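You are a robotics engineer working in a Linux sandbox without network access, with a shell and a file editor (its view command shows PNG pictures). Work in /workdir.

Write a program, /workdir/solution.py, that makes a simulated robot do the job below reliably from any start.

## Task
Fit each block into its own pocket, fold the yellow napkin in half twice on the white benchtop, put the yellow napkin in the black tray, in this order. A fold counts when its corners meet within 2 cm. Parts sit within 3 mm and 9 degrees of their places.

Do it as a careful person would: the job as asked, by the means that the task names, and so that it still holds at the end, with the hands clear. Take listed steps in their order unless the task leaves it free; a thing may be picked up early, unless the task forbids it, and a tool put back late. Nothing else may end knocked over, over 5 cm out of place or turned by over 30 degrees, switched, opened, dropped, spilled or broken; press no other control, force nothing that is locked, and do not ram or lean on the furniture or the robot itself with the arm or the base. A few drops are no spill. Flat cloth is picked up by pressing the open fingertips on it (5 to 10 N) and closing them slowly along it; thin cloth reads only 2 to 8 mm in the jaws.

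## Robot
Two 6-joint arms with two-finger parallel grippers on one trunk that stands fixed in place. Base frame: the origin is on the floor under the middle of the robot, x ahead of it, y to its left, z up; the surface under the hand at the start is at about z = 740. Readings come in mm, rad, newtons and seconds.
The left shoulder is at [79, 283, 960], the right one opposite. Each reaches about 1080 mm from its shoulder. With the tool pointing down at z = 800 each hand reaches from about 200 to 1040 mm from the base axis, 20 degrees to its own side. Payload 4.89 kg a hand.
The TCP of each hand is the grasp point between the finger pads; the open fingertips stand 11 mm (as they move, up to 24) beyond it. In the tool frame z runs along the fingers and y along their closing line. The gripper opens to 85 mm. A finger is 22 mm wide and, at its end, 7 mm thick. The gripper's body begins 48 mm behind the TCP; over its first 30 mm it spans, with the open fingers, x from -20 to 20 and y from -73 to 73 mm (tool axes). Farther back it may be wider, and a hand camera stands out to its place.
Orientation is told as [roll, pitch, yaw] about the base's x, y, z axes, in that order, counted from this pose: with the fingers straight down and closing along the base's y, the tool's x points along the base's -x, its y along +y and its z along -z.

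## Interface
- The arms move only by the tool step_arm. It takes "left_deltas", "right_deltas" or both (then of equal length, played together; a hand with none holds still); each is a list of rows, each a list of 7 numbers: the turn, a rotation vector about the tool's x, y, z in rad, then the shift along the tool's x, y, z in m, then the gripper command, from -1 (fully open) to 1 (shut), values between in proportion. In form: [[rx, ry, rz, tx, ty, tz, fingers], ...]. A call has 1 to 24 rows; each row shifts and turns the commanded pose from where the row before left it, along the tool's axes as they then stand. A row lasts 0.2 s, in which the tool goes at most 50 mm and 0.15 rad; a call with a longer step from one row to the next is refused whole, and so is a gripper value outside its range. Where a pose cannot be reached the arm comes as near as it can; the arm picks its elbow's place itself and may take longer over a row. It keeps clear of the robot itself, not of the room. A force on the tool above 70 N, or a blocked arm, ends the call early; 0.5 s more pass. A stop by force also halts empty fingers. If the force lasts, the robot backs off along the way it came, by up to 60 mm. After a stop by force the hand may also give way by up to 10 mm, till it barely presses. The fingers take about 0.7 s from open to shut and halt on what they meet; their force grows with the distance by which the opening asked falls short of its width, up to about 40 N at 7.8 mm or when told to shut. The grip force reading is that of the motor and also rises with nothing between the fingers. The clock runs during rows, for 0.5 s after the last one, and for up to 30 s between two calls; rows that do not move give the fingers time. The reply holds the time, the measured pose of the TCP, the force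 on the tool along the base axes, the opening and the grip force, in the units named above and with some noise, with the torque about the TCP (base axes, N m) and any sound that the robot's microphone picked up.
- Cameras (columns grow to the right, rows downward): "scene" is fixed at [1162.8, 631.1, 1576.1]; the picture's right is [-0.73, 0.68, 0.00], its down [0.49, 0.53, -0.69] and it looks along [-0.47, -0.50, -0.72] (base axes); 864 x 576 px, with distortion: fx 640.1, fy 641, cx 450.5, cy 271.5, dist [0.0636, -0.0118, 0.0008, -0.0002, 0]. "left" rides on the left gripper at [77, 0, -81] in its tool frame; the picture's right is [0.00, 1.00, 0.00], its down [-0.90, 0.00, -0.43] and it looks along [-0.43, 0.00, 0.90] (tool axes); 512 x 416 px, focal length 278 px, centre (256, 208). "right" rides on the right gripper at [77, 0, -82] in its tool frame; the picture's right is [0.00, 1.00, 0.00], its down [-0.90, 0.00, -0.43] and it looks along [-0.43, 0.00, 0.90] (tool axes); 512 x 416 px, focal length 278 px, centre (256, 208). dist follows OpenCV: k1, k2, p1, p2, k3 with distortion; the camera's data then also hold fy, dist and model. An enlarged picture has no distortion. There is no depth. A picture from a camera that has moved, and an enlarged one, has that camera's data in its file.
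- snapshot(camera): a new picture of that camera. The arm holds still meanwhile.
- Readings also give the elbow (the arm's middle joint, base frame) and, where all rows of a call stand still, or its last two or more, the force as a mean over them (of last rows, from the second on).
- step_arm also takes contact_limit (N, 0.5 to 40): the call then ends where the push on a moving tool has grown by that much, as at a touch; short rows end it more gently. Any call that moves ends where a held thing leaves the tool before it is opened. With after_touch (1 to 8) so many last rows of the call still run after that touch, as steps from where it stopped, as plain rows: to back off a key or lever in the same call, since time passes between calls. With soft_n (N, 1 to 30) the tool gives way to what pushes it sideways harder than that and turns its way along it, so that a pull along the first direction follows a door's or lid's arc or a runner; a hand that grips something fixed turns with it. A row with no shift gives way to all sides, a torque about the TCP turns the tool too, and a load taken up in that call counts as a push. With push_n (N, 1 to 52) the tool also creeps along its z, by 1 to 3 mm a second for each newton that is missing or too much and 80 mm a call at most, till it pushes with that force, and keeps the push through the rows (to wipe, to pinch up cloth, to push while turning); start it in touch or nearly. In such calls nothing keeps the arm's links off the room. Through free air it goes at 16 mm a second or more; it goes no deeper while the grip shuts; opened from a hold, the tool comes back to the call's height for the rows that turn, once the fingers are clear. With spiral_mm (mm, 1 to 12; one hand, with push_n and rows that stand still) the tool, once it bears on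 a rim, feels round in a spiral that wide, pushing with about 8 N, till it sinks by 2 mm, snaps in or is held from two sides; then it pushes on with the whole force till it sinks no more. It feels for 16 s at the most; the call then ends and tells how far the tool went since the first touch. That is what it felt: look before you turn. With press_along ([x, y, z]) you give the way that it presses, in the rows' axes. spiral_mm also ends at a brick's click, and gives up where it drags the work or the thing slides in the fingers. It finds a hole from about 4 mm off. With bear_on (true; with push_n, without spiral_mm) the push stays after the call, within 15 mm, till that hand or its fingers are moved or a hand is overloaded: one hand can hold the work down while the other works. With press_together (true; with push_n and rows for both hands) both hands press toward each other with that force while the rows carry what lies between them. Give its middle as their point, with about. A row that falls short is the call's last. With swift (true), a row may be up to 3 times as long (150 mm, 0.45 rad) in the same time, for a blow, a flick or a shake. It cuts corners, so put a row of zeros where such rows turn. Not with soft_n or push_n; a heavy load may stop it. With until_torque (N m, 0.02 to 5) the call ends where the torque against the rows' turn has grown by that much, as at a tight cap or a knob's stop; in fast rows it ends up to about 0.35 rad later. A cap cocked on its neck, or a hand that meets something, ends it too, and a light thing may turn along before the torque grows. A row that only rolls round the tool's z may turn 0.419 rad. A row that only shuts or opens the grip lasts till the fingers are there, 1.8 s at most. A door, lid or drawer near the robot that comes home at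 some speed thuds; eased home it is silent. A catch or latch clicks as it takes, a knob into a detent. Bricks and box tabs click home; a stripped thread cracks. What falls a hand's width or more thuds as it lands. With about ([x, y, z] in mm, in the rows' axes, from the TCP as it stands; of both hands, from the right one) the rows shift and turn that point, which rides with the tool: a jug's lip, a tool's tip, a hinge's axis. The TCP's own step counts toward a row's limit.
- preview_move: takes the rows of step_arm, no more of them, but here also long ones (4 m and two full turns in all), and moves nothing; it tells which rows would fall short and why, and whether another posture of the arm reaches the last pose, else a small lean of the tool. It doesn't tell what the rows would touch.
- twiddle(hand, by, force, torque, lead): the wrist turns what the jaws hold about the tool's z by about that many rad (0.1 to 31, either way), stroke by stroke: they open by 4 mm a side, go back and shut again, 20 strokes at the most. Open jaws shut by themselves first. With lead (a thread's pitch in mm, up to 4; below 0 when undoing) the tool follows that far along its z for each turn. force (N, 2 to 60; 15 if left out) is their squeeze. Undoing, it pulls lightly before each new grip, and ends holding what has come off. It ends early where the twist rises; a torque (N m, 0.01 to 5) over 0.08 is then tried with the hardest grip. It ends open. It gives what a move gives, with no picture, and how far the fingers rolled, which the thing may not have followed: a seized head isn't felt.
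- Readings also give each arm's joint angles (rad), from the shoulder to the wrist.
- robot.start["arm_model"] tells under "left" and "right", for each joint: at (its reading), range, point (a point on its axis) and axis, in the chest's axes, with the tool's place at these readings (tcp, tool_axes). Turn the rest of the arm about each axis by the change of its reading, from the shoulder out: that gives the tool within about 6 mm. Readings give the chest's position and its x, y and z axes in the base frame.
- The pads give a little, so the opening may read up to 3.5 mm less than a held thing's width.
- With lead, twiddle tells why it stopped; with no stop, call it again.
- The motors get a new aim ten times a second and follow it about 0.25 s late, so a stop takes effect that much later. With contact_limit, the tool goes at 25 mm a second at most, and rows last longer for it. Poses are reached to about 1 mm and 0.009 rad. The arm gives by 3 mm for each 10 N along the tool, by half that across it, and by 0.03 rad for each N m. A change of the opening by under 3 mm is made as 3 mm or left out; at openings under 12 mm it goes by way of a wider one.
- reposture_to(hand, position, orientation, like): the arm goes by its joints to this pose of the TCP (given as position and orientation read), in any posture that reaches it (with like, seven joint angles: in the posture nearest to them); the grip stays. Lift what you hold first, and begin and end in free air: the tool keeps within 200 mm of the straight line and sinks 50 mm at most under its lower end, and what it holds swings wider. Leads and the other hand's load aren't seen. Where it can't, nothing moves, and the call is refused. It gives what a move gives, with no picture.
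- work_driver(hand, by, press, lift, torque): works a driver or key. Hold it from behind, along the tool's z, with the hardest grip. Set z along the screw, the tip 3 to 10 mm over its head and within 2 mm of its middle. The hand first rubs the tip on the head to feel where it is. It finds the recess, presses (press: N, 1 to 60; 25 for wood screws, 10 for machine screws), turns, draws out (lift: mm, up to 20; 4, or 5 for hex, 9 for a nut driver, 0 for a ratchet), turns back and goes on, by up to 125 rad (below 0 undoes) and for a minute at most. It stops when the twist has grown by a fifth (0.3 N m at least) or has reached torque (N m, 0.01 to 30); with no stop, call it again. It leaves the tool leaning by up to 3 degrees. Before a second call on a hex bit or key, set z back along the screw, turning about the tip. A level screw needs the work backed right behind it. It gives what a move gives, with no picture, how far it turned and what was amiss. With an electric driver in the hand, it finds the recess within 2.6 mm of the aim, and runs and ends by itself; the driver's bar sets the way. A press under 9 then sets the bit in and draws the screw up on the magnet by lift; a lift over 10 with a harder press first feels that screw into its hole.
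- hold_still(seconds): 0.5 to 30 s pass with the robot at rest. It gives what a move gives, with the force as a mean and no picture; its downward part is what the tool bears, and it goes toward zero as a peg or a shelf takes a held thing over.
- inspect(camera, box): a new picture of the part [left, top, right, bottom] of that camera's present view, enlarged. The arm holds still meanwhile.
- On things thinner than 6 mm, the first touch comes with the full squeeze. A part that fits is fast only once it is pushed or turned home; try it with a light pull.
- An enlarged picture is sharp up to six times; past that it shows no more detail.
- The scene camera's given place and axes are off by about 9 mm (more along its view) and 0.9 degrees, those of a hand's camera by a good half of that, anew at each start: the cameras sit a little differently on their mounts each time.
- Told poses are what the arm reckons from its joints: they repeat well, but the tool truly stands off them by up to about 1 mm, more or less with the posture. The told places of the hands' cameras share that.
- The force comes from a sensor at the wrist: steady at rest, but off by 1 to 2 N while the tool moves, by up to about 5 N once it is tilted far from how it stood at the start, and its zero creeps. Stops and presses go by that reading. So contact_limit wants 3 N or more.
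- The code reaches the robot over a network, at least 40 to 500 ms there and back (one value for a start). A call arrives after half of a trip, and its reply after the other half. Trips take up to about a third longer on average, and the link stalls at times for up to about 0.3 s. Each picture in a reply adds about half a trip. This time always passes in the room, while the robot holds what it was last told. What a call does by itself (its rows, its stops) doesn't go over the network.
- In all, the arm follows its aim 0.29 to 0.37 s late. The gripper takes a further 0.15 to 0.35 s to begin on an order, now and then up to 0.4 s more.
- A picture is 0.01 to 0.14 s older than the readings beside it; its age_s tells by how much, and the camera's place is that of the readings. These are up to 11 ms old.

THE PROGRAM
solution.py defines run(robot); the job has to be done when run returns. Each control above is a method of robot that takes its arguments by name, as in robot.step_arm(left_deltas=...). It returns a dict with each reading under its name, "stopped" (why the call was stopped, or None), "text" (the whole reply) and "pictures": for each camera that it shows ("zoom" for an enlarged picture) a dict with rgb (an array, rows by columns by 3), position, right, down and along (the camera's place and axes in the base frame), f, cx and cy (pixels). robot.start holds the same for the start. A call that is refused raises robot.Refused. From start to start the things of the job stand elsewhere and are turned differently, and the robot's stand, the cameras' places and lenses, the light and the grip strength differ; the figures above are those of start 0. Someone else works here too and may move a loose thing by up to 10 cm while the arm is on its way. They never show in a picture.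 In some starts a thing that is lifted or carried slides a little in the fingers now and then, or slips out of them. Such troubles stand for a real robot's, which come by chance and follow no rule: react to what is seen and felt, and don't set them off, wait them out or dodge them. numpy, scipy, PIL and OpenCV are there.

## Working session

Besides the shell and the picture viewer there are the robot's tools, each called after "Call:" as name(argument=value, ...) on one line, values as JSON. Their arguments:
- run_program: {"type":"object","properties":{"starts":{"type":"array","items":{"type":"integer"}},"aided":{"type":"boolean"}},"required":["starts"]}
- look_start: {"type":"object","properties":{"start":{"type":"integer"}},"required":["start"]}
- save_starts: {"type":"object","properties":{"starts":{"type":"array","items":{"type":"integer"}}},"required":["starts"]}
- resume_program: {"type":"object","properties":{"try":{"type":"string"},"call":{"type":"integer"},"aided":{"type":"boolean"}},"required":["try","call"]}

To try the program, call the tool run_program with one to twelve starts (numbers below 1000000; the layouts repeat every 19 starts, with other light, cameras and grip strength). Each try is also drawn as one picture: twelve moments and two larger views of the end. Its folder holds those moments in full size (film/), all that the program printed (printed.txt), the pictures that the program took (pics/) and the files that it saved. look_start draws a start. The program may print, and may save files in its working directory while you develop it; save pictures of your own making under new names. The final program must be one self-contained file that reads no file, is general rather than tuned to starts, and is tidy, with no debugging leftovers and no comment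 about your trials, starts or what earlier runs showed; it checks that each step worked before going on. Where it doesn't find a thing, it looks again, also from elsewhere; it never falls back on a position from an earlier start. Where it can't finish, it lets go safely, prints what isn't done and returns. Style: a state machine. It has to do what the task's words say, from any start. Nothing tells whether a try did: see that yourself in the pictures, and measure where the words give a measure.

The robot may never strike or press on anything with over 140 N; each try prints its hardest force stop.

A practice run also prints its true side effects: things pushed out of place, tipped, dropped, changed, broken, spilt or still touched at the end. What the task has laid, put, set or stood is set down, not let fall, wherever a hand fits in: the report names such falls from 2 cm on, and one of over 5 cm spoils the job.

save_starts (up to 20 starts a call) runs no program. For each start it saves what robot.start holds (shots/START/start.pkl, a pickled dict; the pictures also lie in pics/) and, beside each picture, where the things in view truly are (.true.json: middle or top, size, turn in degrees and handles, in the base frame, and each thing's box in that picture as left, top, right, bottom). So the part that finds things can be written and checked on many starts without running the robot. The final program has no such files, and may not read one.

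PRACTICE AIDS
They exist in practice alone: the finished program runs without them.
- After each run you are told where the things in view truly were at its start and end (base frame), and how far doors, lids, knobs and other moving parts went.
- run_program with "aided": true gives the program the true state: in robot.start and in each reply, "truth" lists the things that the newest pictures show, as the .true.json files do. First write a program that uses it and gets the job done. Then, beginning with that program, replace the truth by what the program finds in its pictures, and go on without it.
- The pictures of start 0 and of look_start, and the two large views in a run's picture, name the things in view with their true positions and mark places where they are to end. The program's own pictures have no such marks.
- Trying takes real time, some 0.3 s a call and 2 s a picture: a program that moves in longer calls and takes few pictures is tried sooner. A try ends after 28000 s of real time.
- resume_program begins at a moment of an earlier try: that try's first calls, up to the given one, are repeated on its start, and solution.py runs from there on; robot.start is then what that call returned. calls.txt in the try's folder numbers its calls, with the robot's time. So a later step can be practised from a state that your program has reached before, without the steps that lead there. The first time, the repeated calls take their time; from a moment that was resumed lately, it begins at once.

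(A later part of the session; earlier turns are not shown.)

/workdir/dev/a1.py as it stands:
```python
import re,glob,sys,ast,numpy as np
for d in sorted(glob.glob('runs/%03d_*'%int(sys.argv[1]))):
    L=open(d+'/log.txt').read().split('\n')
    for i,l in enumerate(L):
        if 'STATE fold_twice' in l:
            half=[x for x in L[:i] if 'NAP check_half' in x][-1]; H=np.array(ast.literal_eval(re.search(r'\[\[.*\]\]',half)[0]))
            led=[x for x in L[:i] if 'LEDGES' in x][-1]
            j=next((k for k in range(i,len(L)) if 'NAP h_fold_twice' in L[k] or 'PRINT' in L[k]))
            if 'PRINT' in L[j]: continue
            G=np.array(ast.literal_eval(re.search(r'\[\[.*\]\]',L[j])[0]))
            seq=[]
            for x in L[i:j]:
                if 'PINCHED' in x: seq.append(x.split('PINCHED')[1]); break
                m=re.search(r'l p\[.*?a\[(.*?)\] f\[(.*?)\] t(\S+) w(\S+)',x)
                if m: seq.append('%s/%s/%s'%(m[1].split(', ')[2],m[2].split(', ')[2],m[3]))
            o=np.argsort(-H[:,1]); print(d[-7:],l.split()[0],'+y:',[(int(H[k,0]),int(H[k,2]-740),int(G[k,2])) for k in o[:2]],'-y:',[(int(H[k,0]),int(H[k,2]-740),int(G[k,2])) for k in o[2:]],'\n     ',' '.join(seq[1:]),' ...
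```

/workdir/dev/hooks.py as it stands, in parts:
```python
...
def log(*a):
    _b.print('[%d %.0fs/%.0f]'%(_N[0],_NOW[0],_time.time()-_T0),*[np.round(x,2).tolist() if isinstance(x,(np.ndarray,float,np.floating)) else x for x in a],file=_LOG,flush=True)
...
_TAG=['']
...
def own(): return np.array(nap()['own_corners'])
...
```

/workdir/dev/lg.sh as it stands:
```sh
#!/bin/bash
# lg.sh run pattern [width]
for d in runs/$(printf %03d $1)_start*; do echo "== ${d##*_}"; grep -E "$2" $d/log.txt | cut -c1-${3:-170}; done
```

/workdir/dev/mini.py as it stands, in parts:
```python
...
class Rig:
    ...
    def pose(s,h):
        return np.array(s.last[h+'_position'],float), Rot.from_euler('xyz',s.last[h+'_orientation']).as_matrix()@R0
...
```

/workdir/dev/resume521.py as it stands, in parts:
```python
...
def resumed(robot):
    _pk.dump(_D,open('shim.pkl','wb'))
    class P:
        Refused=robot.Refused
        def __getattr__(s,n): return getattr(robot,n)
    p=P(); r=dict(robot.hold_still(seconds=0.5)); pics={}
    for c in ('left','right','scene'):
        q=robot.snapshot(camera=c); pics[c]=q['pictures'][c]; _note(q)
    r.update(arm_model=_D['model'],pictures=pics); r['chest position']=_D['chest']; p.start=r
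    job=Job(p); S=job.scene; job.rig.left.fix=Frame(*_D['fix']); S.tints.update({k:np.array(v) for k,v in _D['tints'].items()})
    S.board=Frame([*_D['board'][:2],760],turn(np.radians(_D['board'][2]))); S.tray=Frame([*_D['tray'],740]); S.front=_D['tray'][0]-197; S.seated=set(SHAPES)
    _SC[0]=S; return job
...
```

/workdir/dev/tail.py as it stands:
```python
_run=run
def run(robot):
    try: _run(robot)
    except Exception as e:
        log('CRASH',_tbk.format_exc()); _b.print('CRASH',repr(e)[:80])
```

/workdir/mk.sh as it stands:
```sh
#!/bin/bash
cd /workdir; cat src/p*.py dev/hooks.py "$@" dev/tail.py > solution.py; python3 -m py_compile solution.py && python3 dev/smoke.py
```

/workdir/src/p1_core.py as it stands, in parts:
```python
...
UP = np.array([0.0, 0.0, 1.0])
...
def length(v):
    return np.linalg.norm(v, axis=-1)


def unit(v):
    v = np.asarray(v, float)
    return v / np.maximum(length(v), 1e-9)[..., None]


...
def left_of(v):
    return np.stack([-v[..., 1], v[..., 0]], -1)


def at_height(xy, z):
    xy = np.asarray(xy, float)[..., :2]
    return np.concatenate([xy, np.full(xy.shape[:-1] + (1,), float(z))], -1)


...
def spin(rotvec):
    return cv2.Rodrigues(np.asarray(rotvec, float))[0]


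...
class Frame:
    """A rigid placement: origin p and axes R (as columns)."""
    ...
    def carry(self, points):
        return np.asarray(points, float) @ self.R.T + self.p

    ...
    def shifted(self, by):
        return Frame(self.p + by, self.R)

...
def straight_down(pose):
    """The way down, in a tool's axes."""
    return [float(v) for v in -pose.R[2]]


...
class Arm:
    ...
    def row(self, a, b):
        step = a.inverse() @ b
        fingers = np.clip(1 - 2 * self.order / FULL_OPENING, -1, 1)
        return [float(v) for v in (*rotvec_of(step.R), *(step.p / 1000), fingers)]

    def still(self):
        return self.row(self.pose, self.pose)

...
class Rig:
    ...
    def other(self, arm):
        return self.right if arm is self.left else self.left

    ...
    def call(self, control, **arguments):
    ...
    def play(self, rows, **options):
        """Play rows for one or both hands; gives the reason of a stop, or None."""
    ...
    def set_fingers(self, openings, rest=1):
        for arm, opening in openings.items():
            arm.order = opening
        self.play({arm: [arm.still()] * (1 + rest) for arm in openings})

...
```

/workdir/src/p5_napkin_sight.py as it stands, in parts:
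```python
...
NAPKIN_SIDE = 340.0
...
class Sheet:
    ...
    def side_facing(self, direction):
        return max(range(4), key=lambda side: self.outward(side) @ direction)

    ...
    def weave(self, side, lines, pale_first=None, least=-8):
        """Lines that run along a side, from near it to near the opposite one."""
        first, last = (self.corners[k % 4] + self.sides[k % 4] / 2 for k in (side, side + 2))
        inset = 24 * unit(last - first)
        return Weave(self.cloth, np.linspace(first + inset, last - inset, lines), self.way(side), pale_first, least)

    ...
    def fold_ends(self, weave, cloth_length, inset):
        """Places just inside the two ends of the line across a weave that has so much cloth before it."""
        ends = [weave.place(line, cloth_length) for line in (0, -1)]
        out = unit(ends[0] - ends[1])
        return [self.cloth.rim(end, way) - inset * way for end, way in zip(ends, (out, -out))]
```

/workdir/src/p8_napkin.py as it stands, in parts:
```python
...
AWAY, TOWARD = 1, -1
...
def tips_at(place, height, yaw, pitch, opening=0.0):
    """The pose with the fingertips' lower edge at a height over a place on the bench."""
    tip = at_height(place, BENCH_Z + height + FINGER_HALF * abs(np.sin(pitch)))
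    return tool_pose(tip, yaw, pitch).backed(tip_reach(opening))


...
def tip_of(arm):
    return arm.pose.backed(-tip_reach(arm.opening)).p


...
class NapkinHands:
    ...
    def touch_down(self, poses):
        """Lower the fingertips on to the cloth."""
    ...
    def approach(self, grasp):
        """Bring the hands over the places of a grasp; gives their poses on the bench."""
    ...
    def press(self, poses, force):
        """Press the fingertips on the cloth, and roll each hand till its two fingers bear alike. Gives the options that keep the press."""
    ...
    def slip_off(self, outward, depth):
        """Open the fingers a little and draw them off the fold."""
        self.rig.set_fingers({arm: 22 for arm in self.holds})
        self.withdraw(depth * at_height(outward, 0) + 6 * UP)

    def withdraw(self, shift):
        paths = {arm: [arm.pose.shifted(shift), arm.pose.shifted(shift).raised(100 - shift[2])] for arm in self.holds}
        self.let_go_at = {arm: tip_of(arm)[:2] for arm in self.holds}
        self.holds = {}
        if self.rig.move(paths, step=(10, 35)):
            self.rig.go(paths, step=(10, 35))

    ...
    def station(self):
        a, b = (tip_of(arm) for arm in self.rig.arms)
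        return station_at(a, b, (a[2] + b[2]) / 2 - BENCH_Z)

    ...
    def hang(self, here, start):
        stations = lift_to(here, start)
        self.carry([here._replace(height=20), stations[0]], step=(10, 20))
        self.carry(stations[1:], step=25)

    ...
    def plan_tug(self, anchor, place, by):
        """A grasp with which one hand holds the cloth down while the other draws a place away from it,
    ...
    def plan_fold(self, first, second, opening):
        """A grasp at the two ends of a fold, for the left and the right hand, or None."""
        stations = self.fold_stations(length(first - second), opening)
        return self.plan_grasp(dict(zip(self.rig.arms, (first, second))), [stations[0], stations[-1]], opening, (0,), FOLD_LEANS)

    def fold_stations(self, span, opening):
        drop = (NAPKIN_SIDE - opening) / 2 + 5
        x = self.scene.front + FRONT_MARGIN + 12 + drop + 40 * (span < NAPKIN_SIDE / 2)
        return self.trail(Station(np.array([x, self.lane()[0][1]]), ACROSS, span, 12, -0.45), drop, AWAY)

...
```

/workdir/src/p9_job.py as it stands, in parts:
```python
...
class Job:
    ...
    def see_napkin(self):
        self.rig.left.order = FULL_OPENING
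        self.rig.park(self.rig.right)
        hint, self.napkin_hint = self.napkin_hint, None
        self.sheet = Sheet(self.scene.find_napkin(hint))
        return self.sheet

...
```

Call:
resume_program(try="049_start15", call=386, aided=true)

```text
start 15: the program ran to its end; ended at 844 s after 50 calls; force stops 0; side effects: none; picture: runs/055_start15/film.png
truly, at the start (base frame, mm): block board middle [955.0, 77.0, 750.0], turned 40.0 degrees; square block middle [925.0, 253.0, 761.0], turned 166.0 degrees; round block middle [708.0, 32.0, 761.0], turned -103.0 degrees; hexagonal block middle [652.0, -49.0, 761.0], turned -45.0 degrees; triangular block middle [817.0, 362.0, 761.0], turned 133.0 degrees; oblong block middle [677.0, 112.0, 761.0], turned -30.0 degrees; half-round block middle [810.0, 13.0, 761.0], turned -86.0 degrees; pentagonal block middle [741.0, 303.0, 761.0], turned 18.0 degrees; oval block middle [792.0, 108.0, 761.0], turned -159.0 degrees; trapezoid block middle [647.0, 395.0, 761.0], turned -75.0 degrees; yellow napkin middle [818.0, -199.0, 760.0], its own corners [[808.0, -108.0, 741.0], [742.0, -179.0, 741.0], [819.0, -292.0, 741.0], [905.0, -139.0, 741.0]], 27% lying open; white benchtop top [925.0, -150.0, 740.0], turned -90.0 degrees; kit tray top [770.0, -485.0, 744.0], turned -90.0 degrees; black tray middle [770.0, -485.0, 755.0], turned -90.0 degrees
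truly, at the end (base frame, mm): block board middle [955.0, 77.0, 750.0], turned 40.0 degrees; square block middle [877.0, 84.0, 768.0], turned 129.0 degrees; round block middle [919.0, 119.0, 768.0], turned -95.0 degrees; hexagonal block middle [962.0, 155.0, 768.0], turned -21.0 degrees; triangular block middle [910.0, 37.0, 768.0], turned 160.0 degrees; oblong block middle [955.0, 77.0, 768.0], turned 39.0 degrees; half-round block middle [997.0, 114.0, 768.0], turned 40.0 degrees; pentagonal block middle [948.0, 0.0, 768.0], turned -33.0 degrees; oval block middle [990.0, 34.0, 768.0], turned -141.0 degrees; trapezoid block middle [1034.0, 69.0, 768.0], turned 40.0 degrees; yellow napkin middle [736.0, -216.0, 744.0], its own corners [[662.0, -139.0, 746.0], [684.0, -129.0, 741.0], [653.0, -147.0, 748.0], [651.0, -140.0, 747.0]], 25% lying open; white benchtop top [925.0, -150.0, 740.0], turned -90.0 degrees; kit tray top [771.0, -520.0, 744.0], turned -90.0 degrees
```

```bash
cd /workdir; dev/lg.sh 55 'MOVE|NAP [hc]|GAPS|CRASH|PRINT|GATH' 200;  python3 dev/sh.py 3 420 55_15 p_fold_twice,h_fold_twice,s_check_quarter
```

```text
== start15
[17 788s/55] MOVE right [8, 7, 5, 4] dx [27, 30, 29, 31] [74.0, 6.7]
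[23 800s/108] MOVE left 24 [35, 36, 29, 30] dx [3, 7, 6, 8] [25.5, 3.7]
[25 802s/113] MOVE lifted [35, 36, 30, 31] dx [3, 7, 5, 7] [25.2, 3.7]
[31 811s/143] MOVE left 20 [38, 50, 35, 36] dx [2, 0, 2, 4] [18.1, 3.7]
[33 817s/166] MOVE left [41, 57, 31, 32] dx [-3, -5, 4, 6] [3.3, 3.7]
[37 824s/196] NAP h_fold_twice [[537, -175, 763], [543, -156, 779], [511, -191, 771], [515, -176, 760]] open 0.08 top 946.0
[45 843s/248] NAP check_quarter [[662, -139, 746], [684, -129, 741], [653, -147, 748], [651, -140, 747]] open 0.25 top 768.0
[45 843s/248] GAPS check_quarter [24, 12, 11, 36, 35, 7] MAX 37
```

View /workdir/v/a.png

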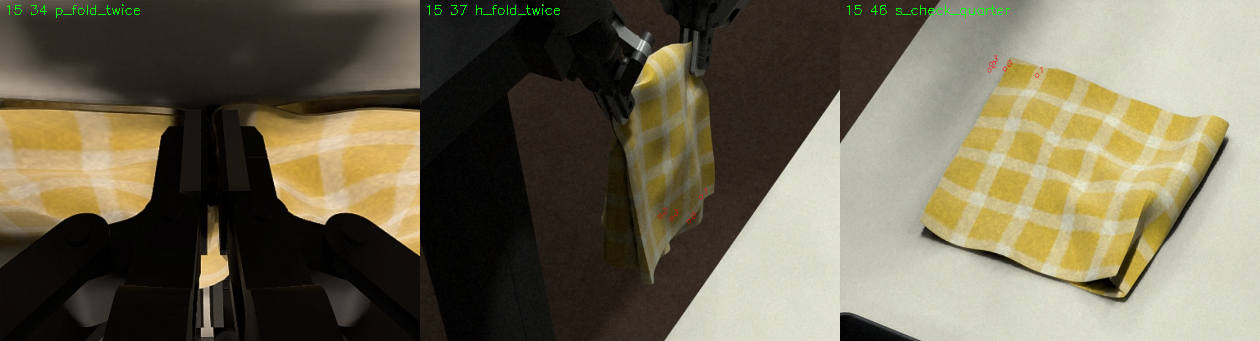

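```bash
cd /workdir
cat > dev/z1.py <<'E'
def truth(job):
    job.rig.call('snapshot',camera='scene'); return own().copy()
def diag_tug(job,by,force,anchor_force=14):
    H,rig=job.napkin_hands,job.rig; s=job.sheet; Q=truth(job); F=Q[2,:2]; C=s.corners[length(s.corners-F).argmax()]; u=unit(F-C)
    g,puller=H.plan_tug(C+30*u,F-28*u,by); holder=rig.other(puller); way=at_height(u,0)
    poses=H.approach(g); H.touch_down(poses)
    rig.play({holder:[holder.still()]*3},push_n=anchor_force,bear_on=True,press_along=straight_down(holder.pose))
    count=int(by/4)+2
    rows=[puller.still()]*3+[puller.row(puller.pose,puller.pose.shifted(way*by/count))]*count
    rig.play({puller:rows+[puller.still()]},push_n=force,press_along=straight_down(puller.pose)); log('MOVE tug',by,force,puller.force,holder.force)
    H.withdraw(25*UP); _TAG[0]='check_quarter'; job.see_napkin()
def run(robot):
    job=resumed(robot); H,rig=job.napkin_hands,job.rig; job.napkin_hint=np.array([700,-220.]); job.tray_shift=-36
    sheet=job.see_napkin(); O=truth(job)
    side=sheet.side_facing((-1,0)); weave=sheet.weave(side,4,least=-14); so=np.minimum(weave.lacks[0],0)
    hems,crease=sheet.fold_ends(weave,(NAPKIN_SIDE+so[0]-so[1])/2,17)
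    u=unit(crease-hems); grasp=H.plan_fold(hems+MORE*u+OFF*left_of(u),crease+OFF*left_of(u),OPEN); _TAG[0]='fold_twice'
    def rep(tag):
        Q=truth(job); log('MOVE',tag,np.int32(np.round((Q-O)[:,1]*[-1,-1,1,1])).tolist(),'dx',np.int32(np.round((Q-O)[:,0])).tolist(),[a.opening for a in rig.arms])
    def pinch(arm,opening,force,roll=0,wait=0,order=0):
        h=grasp.holds[arm]; pose=tips_at(grasp.places[arm],0,grasp.line+h.yaw,h.pitch,opening)
        if abs(arm.order-opening)>2: rig.set_fingers({arm:opening})
        opt=H.press({arm:pose},force)
        rows=[]
        for arm.order in (*np.arange(arm.opening-1,19,-6.25),18): rows.append(arm.still())
        if roll:
            piv=tip_of(arm)+at_height(left_of(u),0)*12*np.sign(roll); T=Frame(piv,spin(-roll*at_height(u,0)))@arm.pose.shifted(-piv)
            rows+=[arm.still(),arm.row(arm.pose,T),arm.still()]
        arm.order=order; rows+=[arm.still()]*(1+wait)
        if rig.play({arm:rows},**opt): log('MOVE stopped',arm.opening); rig.play({arm:[arm.still()]*(1+wait)},**opt)
        rep(arm.name)
    H.approach(grasp)
    variant(rig,pinch,rep,H)
    here=H.station(); start=H.fold_stations(here.span,OPEN)[0]; H.hang(here,start)
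    if FULL:
        H.carry(H.fold_stations(here.span,OPEN),step=15); H.slip_off((AWAY,0),37); job.napkin_hint=np.array([730,-220.])
        _TAG[0]='check_quarter'; job.see_napkin(); after(job)
E
cat > dev/z2.py <<'E'
FULL=1; MORE=6; OPEN=66; OFF=0
def variant(rig,pinch,rep,H):
    pinch(rig.right,66,12); pinch(rig.left,66,12,roll=0.12,wait=5)
def after(job):
    diag_tug(job,16,5)
E
./mk.sh dev/resume521.py dev/z1.py dev/z2.py
```

```text
smoke ok
```

Call:
resume_program(try="049_start15", call=386, aided=true)

```text
start 15: the program ran to its end; ended at 847 s after 46 calls; force stops 0; side effects: none; picture: runs/056_start15/film.png
truly, at the start (base frame, mm): block board middle [955.0, 77.0, 750.0], turned 40.0 degrees; square block middle [925.0, 253.0, 761.0], turned 166.0 degrees; round block middle [708.0, 32.0, 761.0], turned -103.0 degrees; hexagonal block middle [652.0, -49.0, 761.0], turned -45.0 degrees; triangular block middle [817.0, 362.0, 761.0], turned 133.0 degrees; oblong block middle [677.0, 112.0, 761.0], turned -30.0 degrees; half-round block middle [810.0, 13.0, 761.0], turned -86.0 degrees; pentagonal block middle [741.0, 303.0, 761.0], turned 18.0 degrees; oval block middle [792.0, 108.0, 761.0], turned -159.0 degrees; trapezoid block middle [647.0, 395.0, 761.0], turned -75.0 degrees; yellow napkin middle [818.0, -199.0, 760.0], its own corners [[808.0, -108.0, 741.0], [742.0, -179.0, 741.0], [819.0, -292.0, 741.0], [905.0, -139.0, 741.0]], 27% lying open; white benchtop top [925.0, -150.0, 740.0], turned -90.0 degrees; kit tray top [770.0, -485.0, 744.0], turned -90.0 degrees; black tray middle [770.0, -485.0, 755.0], turned -90.0 degrees
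truly, at the end (base frame, mm): block board middle [955.0, 77.0, 750.0], turned 40.0 degrees; square block middle [877.0, 84.0, 768.0], turned 129.0 degrees; round block middle [919.0, 119.0, 768.0], turned -95.0 degrees; hexagonal block middle [962.0, 155.0, 768.0], turned -21.0 degrees; triangular block middle [910.0, 37.0, 768.0], turned 160.0 degrees; oblong block middle [955.0, 77.0, 768.0], turned 39.0 degrees; half-round block middle [997.0, 114.0, 768.0], turned 40.0 degrees; pentagonal block middle [948.0, 0.0, 768.0], turned -33.0 degrees; oval block middle [990.0, 34.0, 768.0], turned -141.0 degrees; trapezoid block middle [1034.0, 69.0, 768.0], turned 40.0 degrees; yellow napkin middle [726.0, -227.0, 748.0], its own corners [[621.0, -268.0, 753.0], [653.0, -143.0, 741.0], [653.0, -139.0, 748.0], [611.0, -212.0, 741.0]], 27% lying open; white benchtop top [925.0, -150.0, 740.0], turned -90.0 degrees; kit tray top [771.0, -520.0, 744.0], turned -90.0 degrees
```

```bash
cd /workdir; dev/lg.sh 56 'MOVE|NAP [hc]|GAPS|CRASH|PRINT|GATH' 200;  python3 dev/sh.py 3 380 56_15 h_fold_twice,s_check_quarter
```

```text
== start15
[13 783s/55] MOVE right [5, 3, 8, 7] dx [29, 33, 25, 26] [65.9, 3.0]
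[18 796s/103] MOVE left [29, 34, 32, 21] dx [9, 11, 3, 9] [2.2, 3.0]
[21 802s/148] NAP h_fold_twice [[532, -251, 745], [532, -149, 796], [518, -141, 798], [514, -206, 750]] open 0.09 top 951.0
[29 822s/222] NAP check_quarter [[622, -269, 754], [662, -152, 741], [658, -143, 747], [611, -211, 741]] open 0.28 top 770.0
[29 822s/222] GAPS check_quarter [124, 131, 60, 11, 77, 82] MAX 131
[36 837s/254] MOVE tug 16 5 [2.3, -1.4, 4.7] [-2.8, -0.5, 15.0]
[41 846s/268] NAP check_quarter [[621, -268, 753], [653, -143, 741], [653, -139, 748], [611, -212, 741]] open 0.27 top 767.0
[41 846s/268] GAPS check_quarter [129, 133, 58, 8, 80, 84] MAX 133
```

View /workdir/v/a.png

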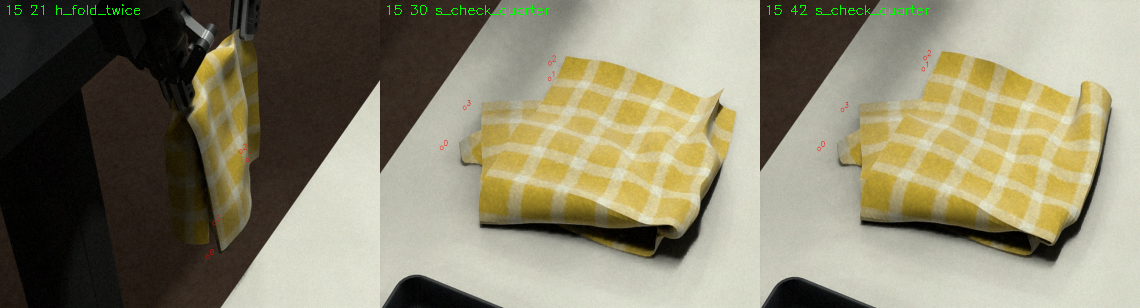

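```bash
cd /workdir
python3 dev/a1.py 37 | grep start | cut -c1-130; dev/lg.sh 37 'GAPS check_q' 100 | tr '\n' ' ' | sed 's/\[[0-9]* [0-9]*s[^]]*\] GAPS check_quarter//g'; dev/lg.sh 35 'NAP h_|GAPS|PINCHED' 150 | head; dev/lg.sh 21 'NAP|GAPS|PINCHED' 150 | tail -8
```

```text
_start0 [259 +y: [(604, 1, 777), (601, 1, 738)] -y: [(609, 2, 796), (614, 1, 733)] 
_start0 [394 +y: [(612, 1, 746), (609, 1, 788)] -y: [(602, 1, 764), (604, 1, 793)] 
_start0 [514 +y: [(604, 4, 769), (605, 5, 793)] -y: [(604, 9, 794), (609, 16, 799)] 
start11 [286 +y: [(611, 1, 788), (626, 1, 790)] -y: [(610, 3, 792), (610, 1, 787)] 
_start2 [423 +y: [(505, 9, 793), (519, 8, 810)] -y: [(522, 21, 800), (513, 1, 773)] 
_start3 [308 +y: [(507, 1, 788), (507, 1, 789)] -y: [(513, 5, 795), (524, 1, 756)] 
_start3 [446 +y: [(517, 5, 772), (513, 4, 789)] -y: [(505, 1, 778), (510, 1, 791)] 
_start4 [321 +y: [(456, 2, 791), (453, 1, 794)] -y: [(465, 13, 802), (453, 1, 771)] 
_start7 [256 +y: [(504, 2, 791), (501, 1, 792)] -y: [(504, 4, 797), (507, 6, 780)] 
_start7 [429 +y: [(512, 1, 786), (508, 1, 807)] -y: [(505, 1, 792), (506, 1, 794)] 
_start9 [275 +y: [(469, 4, 801), (468, 12, 791)] -y: [(466, 2, 801), (463, 1, 771)] 
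_start9 [404 +y: [(454, 1, 792), (469, 3, 802)] -y: [(458, 5, 802), (459, 5, 783)] 
== start0  [17, 111, 85, 101, 77, 29] MAX 111  [80, 86, 31, 7, 49, 55] MAX 87  [10, 40, 13, 35, 5, 36] MAX 40 == start1 == start10 == start11  [3, 12, 3, 13, 4, 13] MAX 13 == start2  [34, 48, 43, 40, 27, 25] MAX 48 == start3  [18, 57, 3, 46, 15, 56] MAX 57  [7, 29, 18, 24, 15, 11] MAX 29 == start4  [24, 28, 2, 28, 23, 30] MAX 30 == start5 == start6 == start7  [9, 25, 3, 19, 6, 24] MAX 26  [9, 25, 3, 19, 6, 24] MAX 26  [10, 26, 3, 19, 7, 24] MAX 26  [3, 5, 17, 3, 13, 12] MAX 17  [3, 5, 17, 3, 13, 12] MAX 17 == start8 == start9  [17, 30, 21, 14, 5, 9] MAX 31  [17, 30, 21, 13, 5, 8] MAX 30  [4, 25, 23, 21, 21, 28] MAX 28 == start15
[6 635s/8] GAPS check_half [15, 339, 331, 335, 327, 12] MAX 339
[15 665s/70] PINCHED [3.7, 4.1]
[20 672s/96] NAP h_fold_twice [[534, -161, 776], [550, -156, 793], [513, -146, 789], [519, -145, 788]] open 0.06 top 956.0
[28 690s/148] GAPS check_quarter [20, 22, 20, 15, 8, 8] MAX 22
[36 706s/161] GAPS check_quarter [20, 22, 20, 15, 8, 8] MAX 22
[45 728s/224] NAP h_stow [[635, -296, 789], [652, -296, 795], [641, -270, 800], [636, -282, 792]] open 0.1 top 1005.0
[53 749s/289] GAPS check_tray [15, 21, 11, 15, 10, 12] MAX 22
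== start15
[3 570s/267] NAP a_up [[769, 3, 748], [762, 12, 751], [795, -313, 741], [767, -326, 741]] open 0.52 top 755.0
[3 570s/267] GAPS fold1 3d [11, 317, 329, 326, 338, 30] 2d [11, 317, 329, 326, 338, 30]
[9 579s/276] NAP  [[769, 3, 748], [762, 12, 751], [795, -313, 741], [767, -326, 741]] open 0.52 top 755.0
```

```bash
cd /workdir; ls; wc -l src/*.py; cat mk.sh
```

```text
__pycache__
dev
mk.sh
pics
runs
shots
solution.py
src
src_037
start0
v
   490 src/p1_core.py
    78 src/p2_parts.py
   350 src/p3_sight.py
   103 src/p4_grips.py
   281 src/p5_napkin_sight.py
   202 src/p6_survey.py
   179 src/p7_blocks.py
   463 src/p8_napkin.py
   243 src/p9_job.py
  2389 total
#!/bin/bash
cd /workdir; cat src/p*.py dev/hooks.py "$@" dev/tail.py > solution.py; python3 -m py_compile solution.py && python3 dev/smoke.py
```

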